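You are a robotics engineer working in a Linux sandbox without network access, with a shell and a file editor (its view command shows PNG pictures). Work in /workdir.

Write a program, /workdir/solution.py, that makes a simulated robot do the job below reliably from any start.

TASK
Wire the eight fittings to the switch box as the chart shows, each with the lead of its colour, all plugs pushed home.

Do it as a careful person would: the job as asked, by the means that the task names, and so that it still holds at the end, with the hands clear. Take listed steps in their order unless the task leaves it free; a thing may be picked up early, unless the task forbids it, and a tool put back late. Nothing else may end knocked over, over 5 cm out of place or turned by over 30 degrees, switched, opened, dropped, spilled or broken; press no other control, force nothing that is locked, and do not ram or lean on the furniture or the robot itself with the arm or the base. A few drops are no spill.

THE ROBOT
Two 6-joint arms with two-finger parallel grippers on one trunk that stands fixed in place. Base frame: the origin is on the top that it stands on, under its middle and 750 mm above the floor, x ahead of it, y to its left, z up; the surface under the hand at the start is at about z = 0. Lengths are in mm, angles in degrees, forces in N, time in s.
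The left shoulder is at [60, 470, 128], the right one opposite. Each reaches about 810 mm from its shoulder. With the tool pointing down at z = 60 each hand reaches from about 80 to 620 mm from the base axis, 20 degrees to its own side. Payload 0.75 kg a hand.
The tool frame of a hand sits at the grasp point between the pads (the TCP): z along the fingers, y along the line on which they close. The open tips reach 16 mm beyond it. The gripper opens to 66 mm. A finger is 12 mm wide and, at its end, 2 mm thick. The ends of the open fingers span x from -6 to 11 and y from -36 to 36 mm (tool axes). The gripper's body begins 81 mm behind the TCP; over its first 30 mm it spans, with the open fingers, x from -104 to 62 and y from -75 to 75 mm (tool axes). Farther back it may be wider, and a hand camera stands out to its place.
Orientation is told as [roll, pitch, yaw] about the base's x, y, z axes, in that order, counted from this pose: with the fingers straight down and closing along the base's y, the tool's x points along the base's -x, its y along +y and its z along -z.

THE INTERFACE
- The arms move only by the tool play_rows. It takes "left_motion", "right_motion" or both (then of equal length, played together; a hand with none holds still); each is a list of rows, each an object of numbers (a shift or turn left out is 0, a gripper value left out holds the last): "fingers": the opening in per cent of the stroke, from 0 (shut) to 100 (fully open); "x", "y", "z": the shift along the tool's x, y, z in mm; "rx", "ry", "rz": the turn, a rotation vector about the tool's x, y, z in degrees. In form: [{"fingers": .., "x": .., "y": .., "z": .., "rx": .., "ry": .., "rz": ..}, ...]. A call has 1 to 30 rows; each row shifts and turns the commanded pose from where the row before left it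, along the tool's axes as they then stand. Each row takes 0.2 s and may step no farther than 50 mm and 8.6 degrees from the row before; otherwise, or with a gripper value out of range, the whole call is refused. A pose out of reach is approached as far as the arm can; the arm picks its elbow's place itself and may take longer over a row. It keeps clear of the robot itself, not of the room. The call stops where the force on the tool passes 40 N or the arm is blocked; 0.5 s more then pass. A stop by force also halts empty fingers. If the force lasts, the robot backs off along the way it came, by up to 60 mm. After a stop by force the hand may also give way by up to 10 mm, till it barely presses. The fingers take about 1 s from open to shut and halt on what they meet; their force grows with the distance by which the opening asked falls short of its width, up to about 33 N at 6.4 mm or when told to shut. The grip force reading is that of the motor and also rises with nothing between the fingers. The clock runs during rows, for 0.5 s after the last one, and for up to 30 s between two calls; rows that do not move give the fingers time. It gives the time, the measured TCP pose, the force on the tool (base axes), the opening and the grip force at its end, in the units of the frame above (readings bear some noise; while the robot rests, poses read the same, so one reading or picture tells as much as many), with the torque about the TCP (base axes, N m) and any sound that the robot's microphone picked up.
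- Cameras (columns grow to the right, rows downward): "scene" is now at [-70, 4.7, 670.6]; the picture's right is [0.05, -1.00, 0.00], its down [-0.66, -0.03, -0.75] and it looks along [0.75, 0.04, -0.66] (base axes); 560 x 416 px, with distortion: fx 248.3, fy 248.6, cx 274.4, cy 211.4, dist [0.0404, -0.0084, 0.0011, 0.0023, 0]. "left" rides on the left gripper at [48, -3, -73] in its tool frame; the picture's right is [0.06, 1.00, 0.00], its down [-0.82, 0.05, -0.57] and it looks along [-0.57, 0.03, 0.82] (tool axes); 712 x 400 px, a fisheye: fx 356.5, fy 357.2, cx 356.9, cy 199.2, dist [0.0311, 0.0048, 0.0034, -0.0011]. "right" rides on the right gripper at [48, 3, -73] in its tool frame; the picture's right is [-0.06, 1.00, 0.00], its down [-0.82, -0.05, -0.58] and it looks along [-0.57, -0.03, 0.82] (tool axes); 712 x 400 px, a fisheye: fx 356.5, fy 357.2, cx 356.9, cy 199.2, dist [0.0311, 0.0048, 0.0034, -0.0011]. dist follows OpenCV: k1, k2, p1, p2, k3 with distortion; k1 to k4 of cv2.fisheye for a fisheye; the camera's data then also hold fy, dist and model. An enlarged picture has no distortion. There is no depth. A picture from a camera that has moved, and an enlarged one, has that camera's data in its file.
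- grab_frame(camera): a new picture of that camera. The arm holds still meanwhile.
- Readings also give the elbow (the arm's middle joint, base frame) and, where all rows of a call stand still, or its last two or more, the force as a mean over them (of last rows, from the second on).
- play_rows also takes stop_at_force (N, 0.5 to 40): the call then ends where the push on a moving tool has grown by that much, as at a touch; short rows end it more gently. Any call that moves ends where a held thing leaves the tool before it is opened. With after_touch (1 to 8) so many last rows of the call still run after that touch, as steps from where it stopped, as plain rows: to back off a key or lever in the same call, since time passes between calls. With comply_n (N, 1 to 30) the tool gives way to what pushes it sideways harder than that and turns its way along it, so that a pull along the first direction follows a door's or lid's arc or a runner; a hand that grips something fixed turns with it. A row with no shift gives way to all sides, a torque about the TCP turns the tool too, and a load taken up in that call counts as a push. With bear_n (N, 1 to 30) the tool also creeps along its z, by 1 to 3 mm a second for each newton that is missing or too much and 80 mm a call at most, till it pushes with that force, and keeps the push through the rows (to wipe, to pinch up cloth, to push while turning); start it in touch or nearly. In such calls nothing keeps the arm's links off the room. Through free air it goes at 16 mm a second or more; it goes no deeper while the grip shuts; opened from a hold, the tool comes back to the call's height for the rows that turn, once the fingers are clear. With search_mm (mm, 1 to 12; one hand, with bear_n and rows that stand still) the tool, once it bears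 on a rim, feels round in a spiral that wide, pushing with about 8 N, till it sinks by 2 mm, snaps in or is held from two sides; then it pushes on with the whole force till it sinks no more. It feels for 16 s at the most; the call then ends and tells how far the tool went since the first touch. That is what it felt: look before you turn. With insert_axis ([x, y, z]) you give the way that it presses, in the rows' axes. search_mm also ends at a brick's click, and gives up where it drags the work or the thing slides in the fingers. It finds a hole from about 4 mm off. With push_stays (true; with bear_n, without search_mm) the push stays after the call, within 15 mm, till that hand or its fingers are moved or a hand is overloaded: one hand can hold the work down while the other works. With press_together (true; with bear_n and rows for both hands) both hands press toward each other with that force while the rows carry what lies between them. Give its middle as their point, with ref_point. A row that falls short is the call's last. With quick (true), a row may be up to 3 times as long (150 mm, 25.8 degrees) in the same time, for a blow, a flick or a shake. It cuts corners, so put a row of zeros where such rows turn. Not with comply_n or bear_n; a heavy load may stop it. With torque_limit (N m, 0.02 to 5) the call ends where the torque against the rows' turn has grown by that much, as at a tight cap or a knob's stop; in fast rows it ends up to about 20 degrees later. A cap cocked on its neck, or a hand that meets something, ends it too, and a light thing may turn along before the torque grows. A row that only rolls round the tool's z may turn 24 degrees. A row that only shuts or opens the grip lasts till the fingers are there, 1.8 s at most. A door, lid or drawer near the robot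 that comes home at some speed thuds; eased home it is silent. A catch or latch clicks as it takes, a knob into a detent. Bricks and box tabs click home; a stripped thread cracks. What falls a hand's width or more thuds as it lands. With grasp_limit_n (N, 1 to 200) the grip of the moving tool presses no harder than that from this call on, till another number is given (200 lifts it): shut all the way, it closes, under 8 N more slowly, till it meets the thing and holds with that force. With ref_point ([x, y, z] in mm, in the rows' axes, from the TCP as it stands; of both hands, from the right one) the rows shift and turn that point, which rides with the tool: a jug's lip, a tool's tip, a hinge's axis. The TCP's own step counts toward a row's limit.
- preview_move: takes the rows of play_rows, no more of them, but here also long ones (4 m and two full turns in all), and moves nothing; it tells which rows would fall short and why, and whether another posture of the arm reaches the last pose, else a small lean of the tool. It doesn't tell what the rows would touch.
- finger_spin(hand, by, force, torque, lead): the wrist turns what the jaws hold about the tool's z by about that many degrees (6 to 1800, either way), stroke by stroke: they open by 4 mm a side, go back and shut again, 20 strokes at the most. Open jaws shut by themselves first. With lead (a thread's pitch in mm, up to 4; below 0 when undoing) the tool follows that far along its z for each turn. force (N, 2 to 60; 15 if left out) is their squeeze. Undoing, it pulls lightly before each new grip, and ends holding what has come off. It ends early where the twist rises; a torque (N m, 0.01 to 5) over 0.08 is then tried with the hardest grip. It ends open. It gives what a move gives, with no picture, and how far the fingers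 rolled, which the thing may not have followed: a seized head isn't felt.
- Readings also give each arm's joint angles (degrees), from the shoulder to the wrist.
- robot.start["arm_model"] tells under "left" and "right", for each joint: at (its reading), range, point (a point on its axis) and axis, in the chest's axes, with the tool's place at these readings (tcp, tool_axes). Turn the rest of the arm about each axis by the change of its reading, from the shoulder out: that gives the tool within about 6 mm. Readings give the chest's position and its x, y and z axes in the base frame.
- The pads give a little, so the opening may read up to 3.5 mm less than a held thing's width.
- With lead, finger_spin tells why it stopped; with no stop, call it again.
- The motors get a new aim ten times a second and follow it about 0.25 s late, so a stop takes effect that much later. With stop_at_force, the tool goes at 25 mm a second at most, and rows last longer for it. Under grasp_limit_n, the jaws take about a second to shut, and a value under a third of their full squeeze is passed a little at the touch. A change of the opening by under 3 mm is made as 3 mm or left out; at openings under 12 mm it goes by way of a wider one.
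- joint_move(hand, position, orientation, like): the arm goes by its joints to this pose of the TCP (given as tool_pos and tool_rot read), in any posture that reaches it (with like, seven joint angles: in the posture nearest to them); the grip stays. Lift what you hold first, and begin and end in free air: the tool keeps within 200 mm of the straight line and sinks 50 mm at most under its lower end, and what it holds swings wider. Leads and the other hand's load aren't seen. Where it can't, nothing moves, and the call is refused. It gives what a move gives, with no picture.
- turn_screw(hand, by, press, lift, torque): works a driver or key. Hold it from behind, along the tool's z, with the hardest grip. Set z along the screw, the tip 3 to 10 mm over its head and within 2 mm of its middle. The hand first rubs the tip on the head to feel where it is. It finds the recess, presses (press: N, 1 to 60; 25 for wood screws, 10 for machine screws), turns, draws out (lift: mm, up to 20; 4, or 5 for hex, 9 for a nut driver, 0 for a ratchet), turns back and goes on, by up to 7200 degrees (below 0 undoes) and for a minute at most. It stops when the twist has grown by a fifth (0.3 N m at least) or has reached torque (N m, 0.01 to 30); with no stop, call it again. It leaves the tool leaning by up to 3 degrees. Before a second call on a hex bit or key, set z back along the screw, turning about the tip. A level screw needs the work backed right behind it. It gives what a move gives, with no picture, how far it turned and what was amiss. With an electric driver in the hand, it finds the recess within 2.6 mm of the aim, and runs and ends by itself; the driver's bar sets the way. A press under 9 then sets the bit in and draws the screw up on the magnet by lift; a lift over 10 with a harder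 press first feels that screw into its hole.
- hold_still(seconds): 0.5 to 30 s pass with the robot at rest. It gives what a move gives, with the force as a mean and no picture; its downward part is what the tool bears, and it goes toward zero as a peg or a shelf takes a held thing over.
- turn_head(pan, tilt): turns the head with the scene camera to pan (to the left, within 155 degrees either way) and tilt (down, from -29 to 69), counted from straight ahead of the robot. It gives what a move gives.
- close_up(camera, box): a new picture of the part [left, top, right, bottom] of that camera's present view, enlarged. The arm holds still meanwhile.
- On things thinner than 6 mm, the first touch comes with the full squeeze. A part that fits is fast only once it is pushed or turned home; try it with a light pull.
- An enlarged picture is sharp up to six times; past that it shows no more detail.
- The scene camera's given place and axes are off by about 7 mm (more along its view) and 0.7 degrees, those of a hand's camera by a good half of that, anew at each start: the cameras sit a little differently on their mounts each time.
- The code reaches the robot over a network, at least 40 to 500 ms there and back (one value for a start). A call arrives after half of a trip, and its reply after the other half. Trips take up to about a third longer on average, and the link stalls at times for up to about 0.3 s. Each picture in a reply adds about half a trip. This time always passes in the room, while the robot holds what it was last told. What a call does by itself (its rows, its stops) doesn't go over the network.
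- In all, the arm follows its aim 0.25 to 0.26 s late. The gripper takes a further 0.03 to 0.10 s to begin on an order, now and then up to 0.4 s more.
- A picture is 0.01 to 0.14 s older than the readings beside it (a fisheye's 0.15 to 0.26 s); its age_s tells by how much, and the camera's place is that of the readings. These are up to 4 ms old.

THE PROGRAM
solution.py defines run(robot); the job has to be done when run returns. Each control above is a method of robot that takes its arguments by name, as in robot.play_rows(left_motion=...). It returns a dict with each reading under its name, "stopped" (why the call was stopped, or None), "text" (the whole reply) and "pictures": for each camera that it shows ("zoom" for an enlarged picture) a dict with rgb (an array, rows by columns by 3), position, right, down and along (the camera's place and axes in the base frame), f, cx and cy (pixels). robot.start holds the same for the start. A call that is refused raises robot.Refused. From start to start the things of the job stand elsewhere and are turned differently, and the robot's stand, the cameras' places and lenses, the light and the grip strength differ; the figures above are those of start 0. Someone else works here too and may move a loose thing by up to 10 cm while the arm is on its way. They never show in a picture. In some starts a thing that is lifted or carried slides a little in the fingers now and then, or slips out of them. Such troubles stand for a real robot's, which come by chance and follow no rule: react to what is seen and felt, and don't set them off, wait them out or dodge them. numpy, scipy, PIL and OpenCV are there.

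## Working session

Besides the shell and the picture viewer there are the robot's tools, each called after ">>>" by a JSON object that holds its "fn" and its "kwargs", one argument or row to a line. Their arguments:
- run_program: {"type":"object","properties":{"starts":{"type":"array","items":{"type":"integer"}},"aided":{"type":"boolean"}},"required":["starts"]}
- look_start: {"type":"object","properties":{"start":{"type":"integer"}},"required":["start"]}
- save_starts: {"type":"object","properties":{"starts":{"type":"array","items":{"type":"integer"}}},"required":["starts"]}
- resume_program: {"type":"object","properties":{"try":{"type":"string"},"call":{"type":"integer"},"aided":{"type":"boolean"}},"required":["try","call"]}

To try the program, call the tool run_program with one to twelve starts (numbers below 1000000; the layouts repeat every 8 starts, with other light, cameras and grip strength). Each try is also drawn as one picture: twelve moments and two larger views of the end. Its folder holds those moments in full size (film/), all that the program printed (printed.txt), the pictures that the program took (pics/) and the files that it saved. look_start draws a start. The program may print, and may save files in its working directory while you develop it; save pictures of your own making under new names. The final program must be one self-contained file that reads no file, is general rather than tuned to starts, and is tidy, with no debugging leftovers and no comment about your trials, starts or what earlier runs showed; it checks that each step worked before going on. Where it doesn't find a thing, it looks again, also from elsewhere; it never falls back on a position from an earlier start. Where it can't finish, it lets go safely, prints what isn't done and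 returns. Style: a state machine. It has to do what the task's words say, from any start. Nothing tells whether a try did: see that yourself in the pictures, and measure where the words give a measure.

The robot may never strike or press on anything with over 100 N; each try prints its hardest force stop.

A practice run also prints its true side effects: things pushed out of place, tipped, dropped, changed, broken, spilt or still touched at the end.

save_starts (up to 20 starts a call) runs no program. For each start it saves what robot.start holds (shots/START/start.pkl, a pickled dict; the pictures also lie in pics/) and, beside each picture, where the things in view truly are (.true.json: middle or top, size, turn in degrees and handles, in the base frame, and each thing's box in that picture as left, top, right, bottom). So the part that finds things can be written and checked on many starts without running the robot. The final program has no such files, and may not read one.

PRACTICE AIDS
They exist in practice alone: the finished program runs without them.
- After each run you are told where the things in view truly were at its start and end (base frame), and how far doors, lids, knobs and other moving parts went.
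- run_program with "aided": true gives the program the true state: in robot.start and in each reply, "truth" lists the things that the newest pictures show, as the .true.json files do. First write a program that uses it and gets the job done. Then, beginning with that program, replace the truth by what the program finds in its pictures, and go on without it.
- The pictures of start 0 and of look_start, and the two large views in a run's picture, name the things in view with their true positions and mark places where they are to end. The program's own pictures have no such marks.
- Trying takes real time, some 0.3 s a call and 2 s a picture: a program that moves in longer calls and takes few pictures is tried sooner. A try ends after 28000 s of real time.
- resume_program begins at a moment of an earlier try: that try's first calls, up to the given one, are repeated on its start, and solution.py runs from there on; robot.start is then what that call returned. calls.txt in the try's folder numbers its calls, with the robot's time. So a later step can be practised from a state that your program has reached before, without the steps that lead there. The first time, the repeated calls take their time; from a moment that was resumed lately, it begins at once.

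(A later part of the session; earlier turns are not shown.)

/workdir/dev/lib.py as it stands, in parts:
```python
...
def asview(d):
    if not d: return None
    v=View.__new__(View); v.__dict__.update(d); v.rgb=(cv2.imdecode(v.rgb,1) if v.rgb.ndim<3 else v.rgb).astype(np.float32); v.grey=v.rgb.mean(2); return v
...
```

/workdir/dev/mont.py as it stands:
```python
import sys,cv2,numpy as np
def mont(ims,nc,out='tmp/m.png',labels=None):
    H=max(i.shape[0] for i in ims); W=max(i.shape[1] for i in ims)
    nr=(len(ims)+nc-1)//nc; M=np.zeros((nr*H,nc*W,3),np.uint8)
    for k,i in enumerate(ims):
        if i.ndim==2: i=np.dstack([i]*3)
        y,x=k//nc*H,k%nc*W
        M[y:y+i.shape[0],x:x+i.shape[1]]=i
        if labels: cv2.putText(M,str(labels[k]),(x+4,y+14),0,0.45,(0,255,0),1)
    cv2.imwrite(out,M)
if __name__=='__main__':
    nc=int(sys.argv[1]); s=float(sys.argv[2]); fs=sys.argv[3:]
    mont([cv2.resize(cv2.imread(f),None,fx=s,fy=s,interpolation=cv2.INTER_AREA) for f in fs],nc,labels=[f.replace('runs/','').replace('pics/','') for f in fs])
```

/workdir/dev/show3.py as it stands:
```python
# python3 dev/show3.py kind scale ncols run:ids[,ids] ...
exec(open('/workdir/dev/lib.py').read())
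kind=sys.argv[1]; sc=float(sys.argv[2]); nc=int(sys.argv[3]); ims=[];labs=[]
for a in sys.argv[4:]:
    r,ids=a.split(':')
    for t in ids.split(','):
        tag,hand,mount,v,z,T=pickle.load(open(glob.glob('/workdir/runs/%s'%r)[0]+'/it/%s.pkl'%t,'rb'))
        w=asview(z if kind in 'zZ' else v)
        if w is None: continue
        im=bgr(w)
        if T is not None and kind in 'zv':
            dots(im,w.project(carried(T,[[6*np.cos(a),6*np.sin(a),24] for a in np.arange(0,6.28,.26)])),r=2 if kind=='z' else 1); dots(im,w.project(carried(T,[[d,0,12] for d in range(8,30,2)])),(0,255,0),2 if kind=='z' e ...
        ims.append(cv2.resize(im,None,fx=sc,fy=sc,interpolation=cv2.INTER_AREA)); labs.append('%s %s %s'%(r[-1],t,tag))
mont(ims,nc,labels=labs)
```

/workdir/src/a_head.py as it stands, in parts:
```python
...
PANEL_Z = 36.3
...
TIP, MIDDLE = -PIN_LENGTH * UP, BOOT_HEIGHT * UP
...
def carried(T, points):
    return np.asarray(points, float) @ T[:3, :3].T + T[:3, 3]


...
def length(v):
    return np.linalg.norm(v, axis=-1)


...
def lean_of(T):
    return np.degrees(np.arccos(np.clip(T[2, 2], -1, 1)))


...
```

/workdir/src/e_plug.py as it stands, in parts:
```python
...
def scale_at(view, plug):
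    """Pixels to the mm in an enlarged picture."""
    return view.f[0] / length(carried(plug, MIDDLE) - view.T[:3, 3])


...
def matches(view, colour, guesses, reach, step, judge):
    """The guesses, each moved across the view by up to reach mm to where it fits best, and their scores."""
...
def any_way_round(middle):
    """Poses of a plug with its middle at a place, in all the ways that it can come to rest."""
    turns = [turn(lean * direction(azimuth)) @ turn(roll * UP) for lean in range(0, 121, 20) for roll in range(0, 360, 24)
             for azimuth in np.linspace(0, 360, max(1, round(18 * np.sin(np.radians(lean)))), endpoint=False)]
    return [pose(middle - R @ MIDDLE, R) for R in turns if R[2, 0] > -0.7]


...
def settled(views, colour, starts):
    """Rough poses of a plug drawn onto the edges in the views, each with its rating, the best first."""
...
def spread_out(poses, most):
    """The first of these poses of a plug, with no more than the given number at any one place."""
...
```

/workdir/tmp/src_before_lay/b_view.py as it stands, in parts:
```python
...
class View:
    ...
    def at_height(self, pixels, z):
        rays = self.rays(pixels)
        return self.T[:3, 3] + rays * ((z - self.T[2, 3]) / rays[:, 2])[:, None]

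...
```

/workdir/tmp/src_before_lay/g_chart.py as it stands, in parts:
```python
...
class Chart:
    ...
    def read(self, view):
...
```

View /workdir/tmp/m.png

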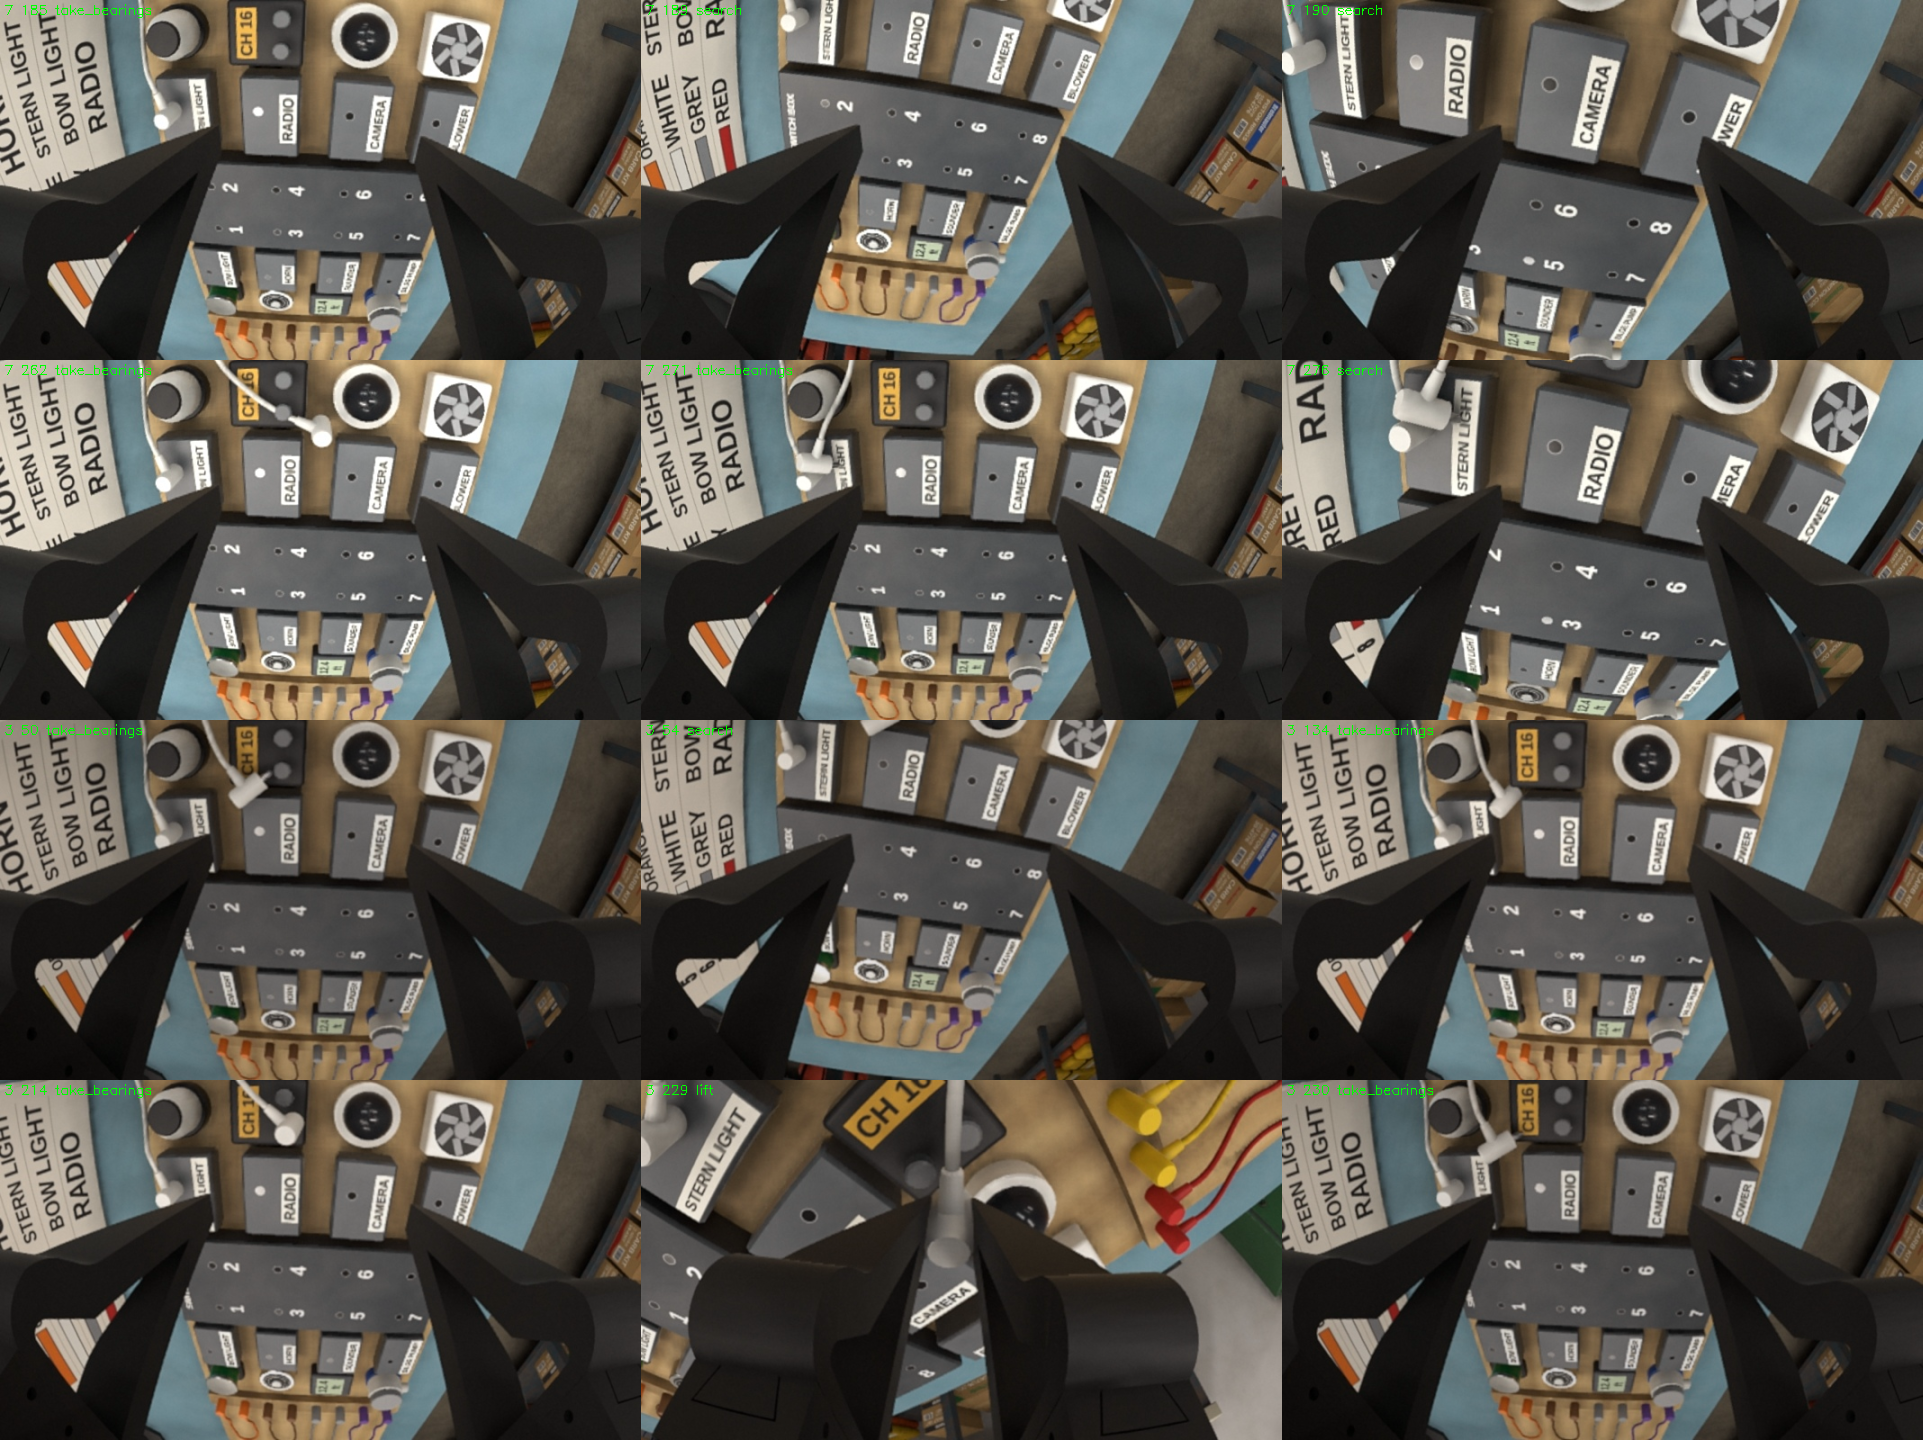

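```bash
cd /workdir; awk '/\[50\]/,/\[113\]/' runs/028_start303/log.txt | cut -c1-200 | grep -v "marks\|  go\|move" | head -90; cat dev/log.py | head -150
```

```text
plan t 380.9
    way left 1.3 [  0. -10. 180.] h 18
    way right none
locate t 380.9 WHITE None -> 6 left
    [52] plug 0.47 [50.7 86.8 34.2] [13.1 16.7] loose lean 158 boot -70 col 0.10 
    [53] plug 0.49 [49.9 85.3 32.9] [ -1.1 -56. ] loose lean 78 boot 159 col 0.59 GREY
search t 397.7 WHITE None -> 6 left
    [54] sightings [array([-18.7,  88.7,  36.3]), array([-19.3,  93.5,  36.3]), array([50.5, 83.1, 36.3])]
    [56] plug 0.42 [-25.2  98.7  54.5] [26.2 25.5] loose lean 140 boot -78 col 0.20 GREY
    [57] plug 0.37 [-19.1  85.8  24.7] [ 1.7 51. ] loose lean 63 boot -64 col 0.05 
    [58] sightings [array([ 50.5, 107. ,  36.3]), array([52.2, 73.3, 36.3]), array([50.4, 78.4, 36.3])]
    [60] plug 0.57 [48.9 94.7 42.9] [-0.1 57.2] loose lean 93 boot 168 col 0.35 GREY
    [61] plug 0.50 [50.3 93.8 38.1] [ 1.3 55.8] loose lean 103 boot 119 col 0.62 GREY
    [63] plug 0.41 [58.5 86.6 20.2] [-24.1  21.4] loose lean 34 boot 82 col 0.16 GREY
    [64] plug 0.33 [51.  75.7 27.5] [-0.2 54.3] loose lean 71 boot 66 col 0.04 
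    [65] sightings [array([ 50.5, -73.7,  36.3]), array([ 99.2, -73.7,  36.3]), array([ 29.2, -83.1,  36.3])]
    [67] plug 0.36 [ 48.  -74.8  42. ] [ 27.  -36.8] loose lean 127 boot -118 col 0.02 
    [68] plug 0.29 [ 56.3 -75.7  20.3] [-14.7 -17.8] loose lean 24 boot -84 col 0.27 GREY
    [70] plug 0.37 [116.3 -71.1  32.4] [ 45.2 -13.2] loose lean 125 boot -99 col 0.01 
    [71] plug 0.33 [120.5 -93.   32.5] [ 1.7 57.2] loose lean 87 boot -176 col 0.05 
    [72] sightings [array([50.6, 94.7, 36.3]), array([112.6, 178.9,  36.3]), array([120.3,  86.4,  36.3])]
    [74] plug 0.58 [108.2 154.6  13.6] [-13.1  14.7] loose lean 20 boot 34 col 0.29 GREY
    [75] plug 0.41 [ 86.7 153.9  28.6] [44.9 20.9] loose lean 60 boot -60 col 0.31 GREY
    [76] sightings [array([ 120.5, -111.3,   36.3]), array([ 51. , -87.7,  36.3]), array([120.5, -80.9,  36.3])]
    [78] plug 0.40 [107.4 -87.5  41.8] [46.8 -7. ] loose lean 124 boot -93 col 0.06 
    [79] plug 0.27 [117.3 -99.8  31.9] [ 3.2 54.4] loose lean 72 boot 19 col 0.05 
    [80] sightings [array([-89.5,  81.5,  36.3]), array([-89.4, 103.3,  36.3]), array([-89.3,  99.2,  36.3])]
    [82] plug 0.51 [-90.4  84.6  47.1] [  3.4 -44.4] loose lean 129 boot 56 col 0.05 
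    [83] plug 0.35 [-93.4  62.1  23.5] [10.2 38.2] loose lean 44 boot 78 col 0.09 
    [85] plug 0.46 [-84.1 108.   17.8] [-16.3 -20.7] loose lean 27 boot -80 col 0.12 
    [86] plug 0.39 [-88.9  82.3  23.8] [ -0.8 -49.6] loose lean 60 boot -70 col 0.35 GREY
    [87] sightings [array([ -89.3, -104.3,   36.3]), array([-127. ,   13.9,   36.3]), array([-89. , -80. ,  36.3])]
    [89] plug 0.38 [-83.5 -99.5  13.1] [-14.   10.2] loose lean 18 boot -113 col 0.11 
    [90] plug 0.34 [ -88.4 -106.9   31. ] [-2.2 56.2] loose lean 79 boot -152 col 0.05 
    [92] plug 0.35 [-124.8   -6.8   24.8] [-12.2  18.7] loose lean 23 boot -103 col 0.85 PURPLE
    [93] sightings [array([109.5, 180.6,  36.3]), array([-24.5, 142.9,  36.3]), array([ 28.2, 189.4,  36.3])]
    [95] plug 0.47 [-18.6 119.7  32.5] [ 15.3 -38.6] loose lean 134 boot -82 col 0.06 
    [96] plug 0.37 [-18.  102.1  20.8] [-1.7 43.1] loose lean 49 boot -120 col 0.51 GREY
    [97] sightings [array([ -40.1, -157.8,   36.3]), array([  13.9, -171.1,   36.3]), array([ 50.1, -94.6,  36.3])]
    [99] plug 0.53 [ -47.6 -167.5   28.2] [56.8  2. ] loose lean 98 boot 84 col 0.47 GREY
    [100] plug 0.53 [ -50.2 -163.3   33.5] [55.7 -1.3] loose lean 103 boot 78 col 0.90 BROWN
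    [102] plug 0.36 [  36.5 -154.1   33.3] [-52.3  11.4] loose lean 69 boot -107 col 0.17 
    [103] plug 0.41 [  11.9 -182.1   25. ] [18.5 42.6] loose lean 54 boot -20 col 0.20 GREY
    [104] sightings [array([ 85.9, 188.1,  36.3]), array([113. , 151.3,  36.3]), array([120.2, 185.2,  36.3])]
    [106] plug 0.54 [110.5 151.5  14. ] [-18.3  21.1] loose lean 29 boot 37 col 0.26 GREY
    [107] plug 0.56 [ 85.7 165.6  42.3] [ 47.9 -16.3] loose lean 118 boot -118 col 0.25 GREY
    [109] plug 0.55 [108.9 153.8  14.2] [-15.9  16.4] loose lean 24 boot 40 col 0.35 GREY
    [110] plug 0.44 [100.3 161.3  38.9] [ 47.7 -15.1] loose lean 119 boot 64 col 0.90 BROWN
  TROUBLE the white plug for 6 is not to be found
recover t 986.3
    grip t 999.1 [113.9 160.  104.6] [   4.9    0.9 -129.8] F [5.5, -1.9, 0.4] w 28.1 28.1
take_bearings t 1001.3
plan t 1005.6
    way left 0.0 [  0.   0. 180.] h 15
locate t 1005.6 WHITE STERN LIGHT -> STERN LIGHT left
    [112] plug 0.92 [-112.9  100.1   38. ] [-0.4  1.4] standing lean 1 boot 110 col 0.04 


import pickle, time, functools
np.set_printoptions(precision=1,suppress=True,linewidth=200)
LOG=[]; OUT=open('log.txt','w'); NOW={'state':'','job':None}
def top_colour(view, plug): return np.median(view.sample(view.rgb, carried(plug, grid(BARREL_HEIGHT * UP, (7, 7), 1))), (0, 1))
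def say(*a): print(*a,file=OUT); OUT.flush()
def _wrap(owner,name,after):
    f=owner[name] if isinstance(owner,dict) else getattr(owner,name)
    @functools.wraps(f)
    def g(*a,**k):
        r=f(*a,**k)
        try: after(r,*a,**k)
        except Exception as e: say('LOGERR',name,repr(e))
        return r
    owner.__setitem__(name,g) if isinstance(owner,dict) else setattr(owner,name,g)
def sm(v): return v if v is None or isinstance(v,dict) else {**v.__dict__,'rgb':cv2.imencode('.jpg',v.rgb.astype(np.uint8),[cv2.IMWRITE_JPEG_QUALITY,96])[1],'grey':0}
def _pic(v,a):
    for e in LOG[-14:]: e[3],e[4]=sm(e[3]),sm(e[4])
    LOG.append([NOW['state'],a.hand,a.mount,v,None,None]); NOW['h']=a.hand
def _fix(n,a,v,wide=0): LOG[-1][1]=a.hand; say('    [%d] marks'%(len(LOG)-1),n,'corr',gap(NOW['h'],a.hand))
def _zoom(z,a,*r):
    if LOG[-1][4] is not None: LOG.append(list(LOG[-1]))
    LOG[-1][4]=z
def _fit(kind):
    def f(r,z,c,P,*a):
        T=r[0]; zs=z if isinstance(z,list) else [z]
        for e in LOG[-len(zs):]: e[5]=T
        sh=top_colour(zs[-1],T)/zs[-1].white; u={k:float(unlike(sh,k)) for k in COLOURS}
        say('    [%d] plug %.2f'%(len(LOG)-1,r[1]),T[:3,3],np.degrees(T[:2,2]),kind,'lean %.0f boot %.0f'%(lean_of(T),heading(T[:3,0])),*(('off',(inverse(P)@T)[:3,3],turn_of((inverse(P)@T)[:3,:3]),'hold',carried(inverse(T)@a[0],PINCH),'%.0f'%lean_of(-inverse(T)@a[0])) if kind=='held' else ('col %.2f %s'%(u[c],'' if min(u,key=u.get)==c else min(u,key=u.get)),)))
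    return f
def _send(r,a,rows,**k):
    x=[l[:110] for l in r['text'].split('\n') if l and not l.startswith(('left','right','chest','head','time','stops so'))]
    if x or r['stopped']: say('    !!',r['time'],r['stopped'],x)
def _st(tag): return lambda r,a,*x,**k: say('   ',tag,'t',a.reply['time'],a.hand[:3,3],to_angles(a.hand[:3,:3]),'F',a.reply[a.side+'_wrist_force'],'w',a.width,'' if r is None else '%.1f'%r,*(('cmd %.0f'%x[2],'tip',carried(a.hand,x[0])) if tag=='press' else ()))
def _way(r,j,arm):
    if r[1] is None: say('    way',arm.side,'none')
    else: say('    way',arm.side,'%.1f'%r[0],to_angles(r[1][:3,:3]),'h %.0f'%carried(r[1],PINCH)[2])
_wrap(Arm,'picture',_pic); _wrap(Arm,'fix',_fix); _wrap(Arm,'zoom',_zoom); _wrap(Arm,'send',_send)
for _n in ('grip','press','trim','settle'): _wrap(Arm,_n,_st(_n))
def _sink(r,a,p,h): say('    sink %.1f'%h,carried(a.hand,p),'F',a.reply[a.side+'_wrist_force'])
def _land(r,a,p,pl): say('    land',r)
def _carry(r,j): say('    end',j.hole,'boot %.0f lean %.0f'%(heading(j.end[:3,0]),lean_of(j.end)),'want %.0f'%cable_azimuth(j.plug.goal,j.plug.partner.goal)[0],'spare %.0f'%j.arm.spare(j.end@inverse(j.held)))
_wrap(Arm,'sink',_sink); _wrap(Arm,'land',_land); _wrap(Job,'best_way',_way); _wrap(Job,'carry',_carry)
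def _ord(r,j): B=inverse(j.arm.base); C=B@j.arm.chart.pose; say('    board',B[:3,3],'%.1f'%heading(B[:3,0]),'chart',C[:3,3],'%.1f'%(heading(C[:3,1])-90))
_wrap(Job,'order_leads',_ord)
for _n in ('held','standing','loose'): _wrap(globals(),_n+'_plug',_fit(_n))
_wrap(globals(),'sightings',lambda r,z,c:say('    [%d] sightings'%(len(LOG)-1),r[:3]))
_wrap(globals(),'racked_leads',lambda r,v:say('    racked %.2f'%r[1]))
_wrap(globals(),'fingertip_shift',lambda r,*v:say('    tips %.2f'%r[1],r[0]))
def _state(name):
    f=getattr(Job,name)
    @functools.wraps(f)
    def g(self):
        NOW['state']=name; p=self.plug
        if name not in('choose',): say(name,'t',max(a.reply['time'] for a in self.arms.values()),*((p.colour,p.place,'->',p.goal,self.arm.side) if p and name in('locate','search') else ()))
        NOW['prev']=name
        try: return f(self)
        except Trouble as e: say('  TROUBLE',e); raise
    setattr(Job,name,g)
def dump():
    with open('log.pkl','wb') as f:
        for t,h,m,v,z,T in LOG: pickle.dump((t,h,m,sm(v),sm(z),T),f)
def overview(self):
    a=self.arm; s=1 if self.plug.pose[1,3]>0 else -1; a.move(a.highest(a.hand,40),a.seeing(np.array([0,150*s,30]),-90*SIDES[a.side],270,0,(-0.42,0,0.9)),pace=45,fingers=66); NOW['state']='overview'; self.look()
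def guarded(f):
    import traceback
    try: f()
    except Exception as e: say(traceback.format_exc()); print('CRASH',repr(e)[:200],traceback.extract_tb(e.__traceback__)[-1].lineno)
    finally: dump()
STATES='find_board find_leads calibrate read_chart order_leads choose plan locate search grasp lift tow carry sweep enter seat stand release check inspect recover take_bearings finish'.split()
```

```bash
cd /workdir; python3 dev/show3.py Z 0.8 4 028_start303:58,80,95,96 028_start207:276 028_start303:141,162,163; cat dev/lib.py; ls dev
```

```text
import glob,sys,pickle,os,time
sys.path.insert(0,'/workdir/dev')
for _f in sorted(glob.glob('/workdir/src/[a-y]_*.py')): exec(compile(open(_f).read(),_f,'exec'))
from mont import mont
np.set_printoptions(precision=2,suppress=True,linewidth=200)
def asview(d):
    if not d: return None
    v=View.__new__(View); v.__dict__.update(d); v.rgb=(cv2.imdecode(v.rgb,1) if v.rgb.ndim<3 else v.rgb).astype(np.float32); v.grey=v.rgb.mean(2); return v
def bgr(v): return np.ascontiguousarray(v.rgb[...,::-1]).clip(0,255).astype(np.uint8)
def dots(im,px,col=(0,0,255),r=1):
    for p in np.asarray(px).reshape(-1,2):
        if np.all(np.abs(p)<5000): cv2.circle(im,tuple(np.round(p*8).astype(int)),r*8,col,-1,cv2.LINE_AA,3)
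def scatter(x,y,c,label='',size=420):
    x,y,c=map(np.asarray,(x,y,c)); im=np.full((size,size,3),255,np.uint8)
    lo=np.array([x.min(),y.min()]); hi=np.array([x.max(),y.max()]); lo,hi=lo-.07*(hi-lo),hi+.07*(hi-lo)
    P=lambda a,b:(int((a-lo[0])/(hi[0]-lo[0])*size),int(size-(b-lo[1])/(hi[1]-lo[1])*size))
    for k in (0,1):
        st=min([s for s in (.1,.2,.5,1,2,5,10,20,50,100) if (hi[k]-lo[k])/s<11])
        for v in np.arange(np.ceil(lo[k]/st)*st,hi[k],st):
            a,b=(P(v,lo[1]),P(v,hi[1])) if k==0 else (P(lo[0],v),P(hi[0],v)); cv2.line(im,a,b,(215,215,215)); cv2.putText(im,'%g'%round(v,2),(a[0]+1,a[1]-3),0,.35,(0,0,0))
    col=cv2.applyColorMap(((c-c.min())/(np.ptp(c)+1e-9)*255).astype(np.uint8),cv2.COLORMAP_JET)[:,0]
    for a,b,k in zip(x,y,col): cv2.circle(im,P(a,b),3,k.tolist(),-1,cv2.LINE_AA)
    cv2.putText(im,label+' c:%.1f..%.1f'%(c.min(),c.max()),(30,14),0,.45,(0,0,0)); return im
an_err.py
an_fric.py
an_fric2.py
an_peck.py
an_seat.py
an_slide.py
ba0.py
ba1.py
ba2.py
ba3.py
ba4.py
ba5.py
brief.py
drops.py
exp_fric.py
fake.py
font.py
geo.py
holds.py
kin.py
lib.py
log.py
loose_set.py
marks.py
mc_chart.py
mc_chart2.py
mc_plan.py
mc_plan2.py
mock.py
mock_extra.py
mont.py
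odd.py
old_e_plug.py
rest.py
show.py
show2.py
show3.py
snaps.py
sol_023.py
sol_024.py
sol_025.py
sol_026.py
sol_027.py
sol_028.py
split.py
src_022
stands.py
story.py
t56.py
t_bend.py
t_chart0.py
t_chart1.py
t_chart2.py
t_close.py
t_col.py
t_col2.py
t_col3.py
t_col4.py
t_geo.py
t_height.py
t_loose.py
t_plug.py
t_plug2.py
t_plug3.py
t_plug4.py
t_scene.py
t_tip.py
t_tip2.py
t_top.py
t_wide.py
tips.py
tries.py
view.py
x1.py
x2.py
x3.py
x4.py
x5.py
x6.py
x7.py
x8.py
```

View /workdir/tmp/m.png

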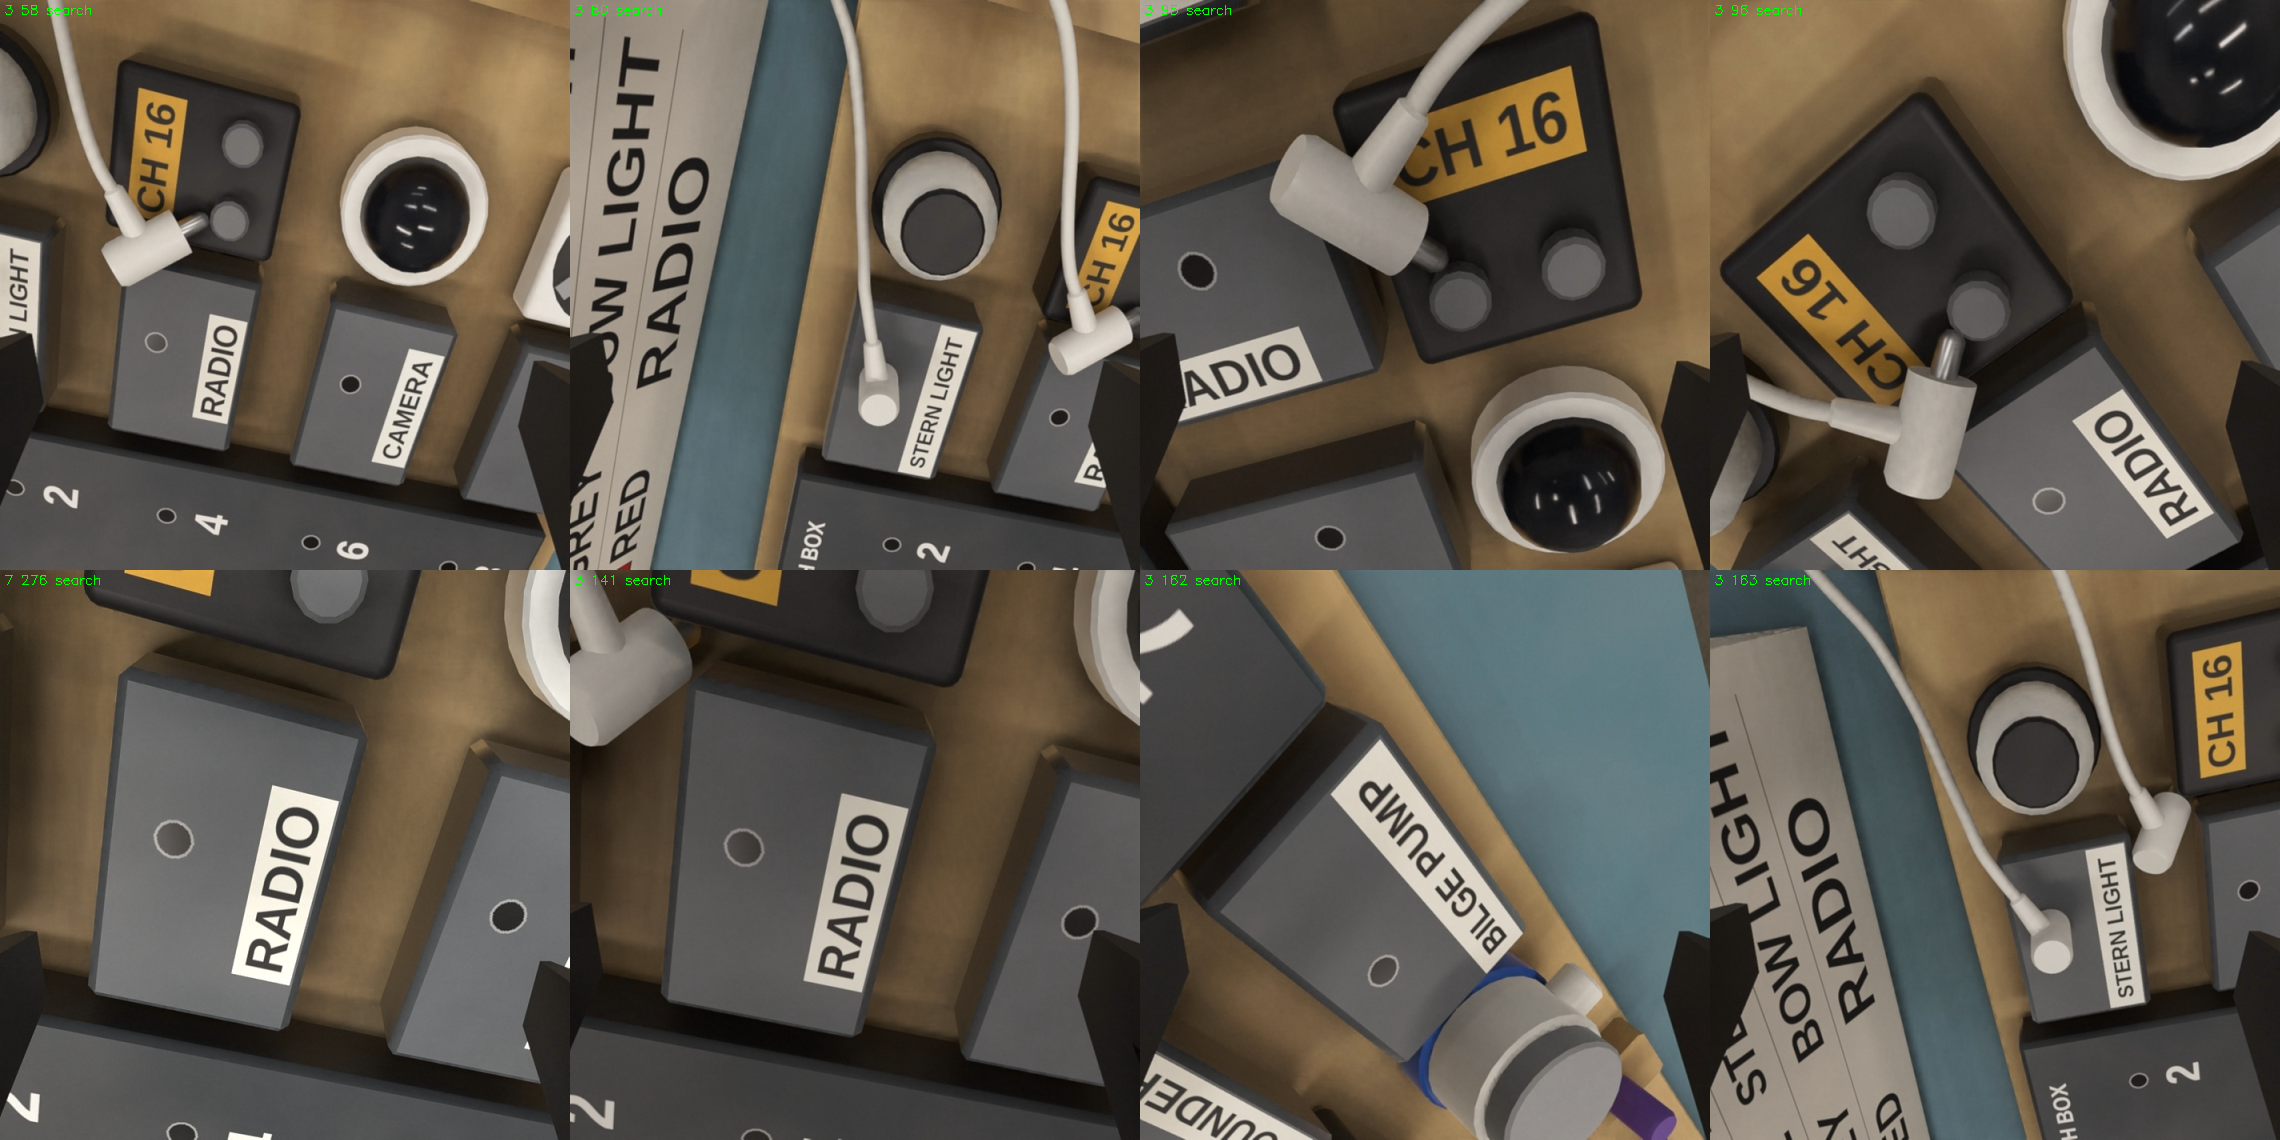

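```bash
cd /workdir; cat > dev/t_sight.py <<'E'
exec(open('/workdir/dev/lib.py').read())
def load(r,t):
    tag,hand,mount,v,z,T=pickle.load(open('/workdir/runs/%s/it/%s.pkl'%(r,t),'rb')); return asview(z)
for r,t,true in (('028_start303',58,(-48,130)),('028_start303',163,(-70,125))):
    z=load(r,t); t0=time.time()
    spots = z.at_height(np.array(list(itertools.product((1, 3, 5), repeat=2))) / 6 * z.grey.shape[::-1], PANEL_Z)
    poses, scores = map(np.concatenate, zip(*(matches(z, 'WHITE', any_way_round(spot), 34, 1.0, strictly) for spot in spots)))
    o=np.argsort(-scores); mid=poses[:,:3,:]@[*MIDDLE,1]
    print(time.time()-t0, z.white, z.grey.shape, scale_at(z,poses[0]))
    near=length(mid[o,:2]-true)<15
    print('best',scores[o[:3]],mid[o[0]],'true rank',np.flatnonzero(near)[:5],scores[o][near][:5])
    st=spread_out(poses[o],4); print(len(st), sum(length(carried(p,MIDDLE)[:2]-true)<15 for p in st))
    for p,s in settled([z],'WHITE',st)[:8]: print('  %.2f'%s,carried(p,MIDDLE))
    if near.any():
        for p,s in settled([z],'WHITE',list(poses[o][near][:6])): print('  true %.2f'%s,carried(p,MIDDLE),lean_of(p))
E
python3 dev/t_sight.py; cat dev/t_wide.py | head -60
```

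```text
11.733824014663696 [217.81 212.85 202.3 ] (712, 712) 3.691870203864403
best [0.8 0.8 0.8] [-19.41  77.87  21.56] true rank [20 59 64 68 94] [0.71 0.64 0.63 0.63 0.59]
60 4
  0.76 [-49.74 131.51  37.29]
  0.71 [ 48.58 110.15  43.38]
  0.71 [49.16 81.21 41.18]
  0.71 [54.94 67.48 26.31]
  0.69 [-19.28 105.43  51.63]
  0.68 [-19.26  88.66  21.94]
  0.66 [ 48.08 110.6   44.77]
  0.66 [57.77 74.41 10.91]
  true 0.79 [-49.24 132.67  40.68] 81.32830577245338
  true 0.64 [-48.08 135.75  49.53] 73.91539156447058
  true 0.63 [-48.14 135.56  49.15] 73.68503474575546
  true 0.63 [-47.99 135.91  49.96] 74.1161949723966
  true 0.63 [-47.87 135.87  50.18] 73.7469258928834
  true 0.62 [-47.85 135.99  50.44] 73.72144525000797
12.715337753295898 [217.81 212.85 202.3 ] (712, 712) 3.654517986444195
best [0.84 0.76 0.75] [-112.59   99.76   47.62] true rank [ 1 18 25 26 48] [0.76 0.66 0.65 0.65 0.61]
60 4
  0.98 [-112.65  102.18   53.57]
  0.97 [-112.65  102.59   54.2 ]
  0.83 [-69.41 122.39  27.76]
  0.81 [-69.8  122.83  28.82]
  0.66 [-90.42  99.32  55.43]
  0.63 [-209.66   79.78   23.56]
  0.62 [-209.44   79.99   24.06]
  0.61 [-126.41   38.2    40.21]
  true 0.83 [-69.42 122.42  27.84] 131.28804197357076
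  true 0.81 [-69.79 122.8   28.74] 129.23748715582454
  true 0.59 [-69.75 121.95  28.22] 102.29702895118363
  true 0.50 [-78.12 133.51  73.48] 24.054658115364987
  true 0.45 [-77.52 134.73  71.4 ] 15.345282125111952
  true 0.34 [-69.45 122.19  29.41] 104.63122960831228
exec(open('/workdir/dev/lib.py').read()); exec(open('/workdir/dev/loose_set.py').read())
if len(sys.argv)>1: exec(open(sys.argv[1]).read())
t0=time.time(); n=0; seen={}
for r,i,c,m,p in wide:
    z=asview(item(r,i)[4])
    if not z.inside(z.project(p),25): continue
    key=(r,c,tuple(p)); seen[key]=seen.get(key,0)+1
    if seen[key]>3: continue
    s=sightings(z,c,m); n+=1
    off=[length(z.project(q[0] if isinstance(q,tuple) else q)-z.project(p))/scale_at(z,pose(p)) for q in s]
    print(r,i,c,'rank',next((k for k,o in enumerate(off) if o<12),None),*(['%.2f%s'%(q[1],'*' if o<12 else '') for q,o in zip(s[:5],off)] if s and isinstance(s[0],tuple) else []))
print((time.time()-t0)/n)
```

```bash
cd /workdir; awk '/\[163\] sight/,/\[171\]/' runs/028_start303/log.txt | cut -c1-200 | grep -v "marks\|  go\|move" | head -20;  awk '/\[188\] plug/,/\[239\]/' runs/028_start207/log.txt | cut -c1-200 | grep  "sightings"; awk '/\[274\] plug/,/\[331\]/' runs/028_start207/log.txt | cut -c1-200 | grep -v "marks\|  go\|move" | head -60; cat dev/loose_set.py
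```

```text
    [163] sightings [array([-70.4, 125.5,  36.3])]
    [164] sightings [array([-241.3,  -47.3,   36.3]), array([-125.6,    4.2,   36.3]), array([-127. ,   15.8,   36.3])]
    [166] plug 0.44 [-232.8  -14.    -0.4] [-14.8 -22.1] loose lean 28 boot 104 col 0.21 GREY
    [167] plug 0.32 [-264.2  -23.    53.7] [39.6  1.4] loose lean 136 boot 56 col 0.19 GREY
    [169] plug 0.41 [-132.9   13.4   51.1] [ 21.7 -36.6] loose lean 132 boot 65 col 0.83 PURPLE
    [170] plug 0.38 [-126.5   -3.5   37.2] [-7.  26.9] loose lean 151 boot 96 col 0.06 
    [189] sightings [array([50.7, 93.6, 36.3]), array([50.4, 97. , 36.3]), array([-19.4,  87.5,  36.3])]
    [193] sightings [array([ 50.5, -85.7,  36.3]), array([-18.4, -93.7,  36.3]), array([120.7, -75.9,  36.3])]
    [200] sightings [array([-19.3,  96.7,  36.3]), array([50.4, 85.7, 36.3]), array([ 50.3, 108.5,  36.3])]
    [204] sightings [array([ 120.4, -104.8,   36.3]), array([120.3, -78.3,  36.3])]
    [210] sightings [array([119.8,  86.7,  36.3]), array([103.5, 153.9,  36.3]), array([120.3,  85.4,  36.3])]
    [217] sightings [array([-89.1, -91.4,  36.3]), array([-205.3,   -9.7,   36.3]), array([-127.2,    3. ,   36.3])]
    [224] sightings [array([-19.2,  82.3,  36.3]), array([-196.8,  116.5,   36.3]), array([-89.7,  89.2,  36.3])]
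    [228] sightings [array([  14.6, -169.6,   36.3]), array([-19.7, -87.5,  36.3]), array([  31.8, -167.5,   36.3])]
    [232] sightings [array([-17.1, 144.3,  36.3]), array([ 89.1, 156.7,  36.3]), array([-59.4, 173.6,  36.3])]
    [236] sightings [array([  54.4, -168.6,   36.3]), array([121.8, -96.6,  36.3]), array([ 123.7, -110.4,   36.3])]
    [274] plug 0.27 [34.1 67.3 27.9] [46.6  3.8] loose lean 55 boot -1 col 0.50 GREY
search t 2837.9 WHITE None -> 6 left
    [275] sightings [array([-19.6,  97.7,  36.3]), array([51.2, 92.5, 36.3]), array([50.4, 97.7, 36.3])]
    [277] plug 0.39 [ -9.2 109.4  16.2] [-28.  -30.8] loose lean 47 boot -75 col 0.13 
    [278] plug 0.39 [-19.4  86.4  25.1] [ 5.5 48.8] loose lean 59 boot -105 col 0.05 
    [280] plug 0.45 [49.7 94.9 39. ] [  9.2 -54.2] loose lean 106 boot 46 col 0.10 
    [281] plug 0.42 [51.8 69.8 24.7] [-5.8 46.6] loose lean 55 boot 78 col 0.18 GREY
    [282] sightings [array([ 50.6, -84.6,  36.3]), array([50.7, 86. , 36.3]), array([-17.5, -91.1,  36.3])]
    [284] plug 0.29 [ 53.5 -70.4  30.4] [-30.1 -10.4] loose lean 34 boot -83 col 0.04 
    [285] sightings [array([-19.2,  96.5,  36.3]), array([50.5, 78.3, 36.3]), array([-17.8,  87.6,  36.3])]
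    [286] sightings [array([120.4, -91.7,  36.3]), array([120.7, -80.3,  36.3]), array([ 121.2, -122. ,   36.3])]
    [288] plug 0.45 [124.  -83.8  28.6] [-7.3 56.2] loose lean 81 boot -176 col 0.82 BROWN
    [289] plug 0.33 [ 106.5 -116.4   34.9] [ 46.5 -19. ] loose lean 119 boot 78 col 0.03 
    [290] sightings [array([121.2,  86.4,  36.3]), array([104. , 154.3,  36.3]), array([ 50.3, 109.4,  36.3])]
    [292] plug 0.40 [120.8  93.6  33.9] [20.3 21.8] loose lean 149 boot -68 col 0.10 
    [293] plug 0.45 [120.6  93.9  39.9] [ 1.  55.6] loose lean 104 boot 121 col 0.55 GREY
    [295] plug 0.55 [110.  155.1  14.2] [-18.5  13.2] loose lean 23 boot 39 col 0.36 GREY
    [296] plug 0.57 [ 85.2 164.6  41.3] [ 50.  -13.7] loose lean 115 boot -117 col 0.29 GREY
    [297] sightings [array([-205.9,   43.4,   36.3]), array([-89.5,  74. ,  36.3]), array([ -89.6, -105.2,   36.3])]
    [299] plug 0.42 [-206.8    7.    -4.8] [-55.9  -1.7] loose lean 103 boot -104 col 1.33 BROWN
    [300] plug 0.34 [-240.1   33.7   66.5] [34.8 -5.2] loose lean 142 boot -94 col 0.40 GREY
    [302] plug 0.45 [-83.8  86.4  23.3] [-17.  -38.6] loose lean 47 boot 95 col 0.11 
    [303] plug 0.40 [-88.8  83.6  46.3] [  0.8 -43.4] loose lean 131 boot 93 col 0.04 
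    [304] sightings [array([-195.8,   93.2,   36.3]), array([-196.9,  187.5,   36.3]), array([-19.6,  80.6,  36.3])]
    [306] plug 0.41 [-208.5   90.5    8.1] [-11.3  13.5] loose lean 18 boot -98 col 0.36 GREY
    [307] plug 0.39 [-219.1   86.    38.5] [ 0.3 38.4] loose lean 42 boot 79 col 0.31 GREY
    [309] plug 0.48 [-206.1  151.    19.7] [-57.    2.1] loose lean 95 boot -115 col 0.49 GREY
    [310] plug 0.39 [-206.3  150.1   18.9] [-57.    4.2] loose lean 94 boot -116 col 0.84 BROWN
    [311] sightings [array([  13.9, -170.2,   36.3]), array([ -29.2, -153.2,   36.3]), array([ 50.4, -79.8,  36.3])]
    [313] plug 0.40 [  26.3 -170.5   28.7] [ 54.9 -16.2] loose lean 93 boot 72 col 0.21 GREY
    [314] plug 0.39 [  19.  -162.9   38.9] [-18.  -44.1] loose lean 124 boot -20 col 0.62 GREY
    [316] plug 0.57 [ -47.5 -167.6   28.2] [56.2 -3.1] loose lean 101 boot 76 col 0.58 GREY
    [317] plug 0.44 [ -29.1 -167.1   24.9] [-51.7  16.6] loose lean 71 boot 53 col 0.78 BROWN
    [318] sightings [array([120.4, -73.3,  36.3]), array([ 120.7, -156.2,   36.3]), array([ 119.7, -108. ,   36.3])]
    [320] plug 0.37 [124.4 -84.   29.1] [-6.8 56.4] loose lean 82 boot -176 col 0.93 BROWN
    [321] plug 0.33 [ 128.5 -130.3   24.5] [-22.5  50.2] loose lean 74 boot 45 col 0.02 
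    [323] plug 0.39 [  98.6 -150.9   49.1] [-25.8 -49.8] loose lean 102 boot 159 col 0.14 
    [324] plug 0.40 [ 100.6 -147.8   60.7] [ 44.8 -32.8] loose lean 104 boot -134 col 0.22 GREY
    [325] sightings [array([106. , 173.7,  36.3]), array([ 26.8, 189.6,  36.3]), array([-42.2, 119.7,  36.3])]
    [327] plug 0.44 [114.6 170.9  47. ] [-31.6 -29.9] loose lean 131 boot 118 col 0.26 GREY
    [328] plug 0.50 [ 95.3 177.5  38.7] [ 22.2 -49.4] loose lean 109 boot -168 col 0.32 GREY
    [330] plug 0.38 [ 39.9 174.4   6.8] [-46.3   4.7] loose lean 54 boot 22 col 0.09 
import re,pickle,numpy as np
EP={1:[(24,23,'WHITE',(-15,232,38)),(49,50,'BLUE',(-75,214,37)),(74,79,'RED',(75,68,32)),(90,255,'RED',(73,64,31)),(264,266,'RED',(-22,344,19)),(284,285,'RED',(65,256,31)),(309,313,'RED',(-19,255,34)),(332,449,'GREY',(-85,-107,48)),(458,465,'GREY',(-99,-312,25))],
5:[(49,50,'BLUE',(-57,224,35)),(80,82,'RED',(73,132,33)),(113,128,'GREY',(-27,-204,27)),(174,179,'ORANGE',(2,-120,32)),(187,315,'ORANGE',(1,-118,32)),(339,346,'ORANGE',(26,257,28)),(357,358,'ORANGE',(22,230,37)),(379,386,'ORANGE',(19,242,32)),(397,401,'ORANGE',(41,247,33)),(414,416,'ORANGE',(-37,232,31)),(612,627,'RED',(-68,293,24)),(654,656,'ORANGE',(31,-39,49))],
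3:[(23,24,'WHITE',(-3,72,32)),(34,68,'WHITE',(-185,261,9)),(76,77,'WHITE',(-185,261,9)),(110,113,'BLUE',(-2,129,33)),(133,136,'BLUE',(-105,261,26)),(146,153,'BLUE',(-76,268,19)),(177,178,'RED',(87,137,47)),(181,188,'RED',(1,64,49)),(194,201,'RED',(-11,59,44)),(236,237,'GREY',(5,-214,37)),(262,269,'ORANGE',(0,-115,32)),(314,363,'YELLOW',(24,337,19)),(374,386,'YELLOW',(-53,265,21))],
2:[(31,32,'YELLOW',(76,223,36)),(66,71,'BLUE',(-123,208,25)),(101,102,'BROWN',(62,-179,47)),(133,261,'GREY',(58,-176,52)),(270,302,'GREY',(-160,-387,11)),(341,343,'PURPLE',(55,-129,51))]}
wide,close=[],[]
for r,eps in EP.items():
    L=open('/workdir/runs/024_start%d/log.txt'%r).read()
    W=[(int(m[1]),np.array(m[2].split(),float)) for m in re.finditer(r'\[(\d+)\] sightings \[(.*?)\]',L)]
    C=[]
    for blk in L.split('TRUTH')[:-1]:
        f=re.findall(r'\[(\d+)\] plug (\S+) .*loose',blk)
        if f: C.append((list(range(int(f[0][0])-1,int(f[-1][0])+1)),float(f[-1][1])))
    for a,b,c,p in eps:
        wide+=[(r,i,c,m,np.array(p,float)) for i,m in W if a<=i<=b]
        close+=[(r,ids,c,s,np.array(p,float)) for ids,s in C if a<=ids[-1]<=b]
def item(r,i): return pickle.load(open('/workdir/runs/024_start%d/it/%d.pkl'%(r,i),'rb'))
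```

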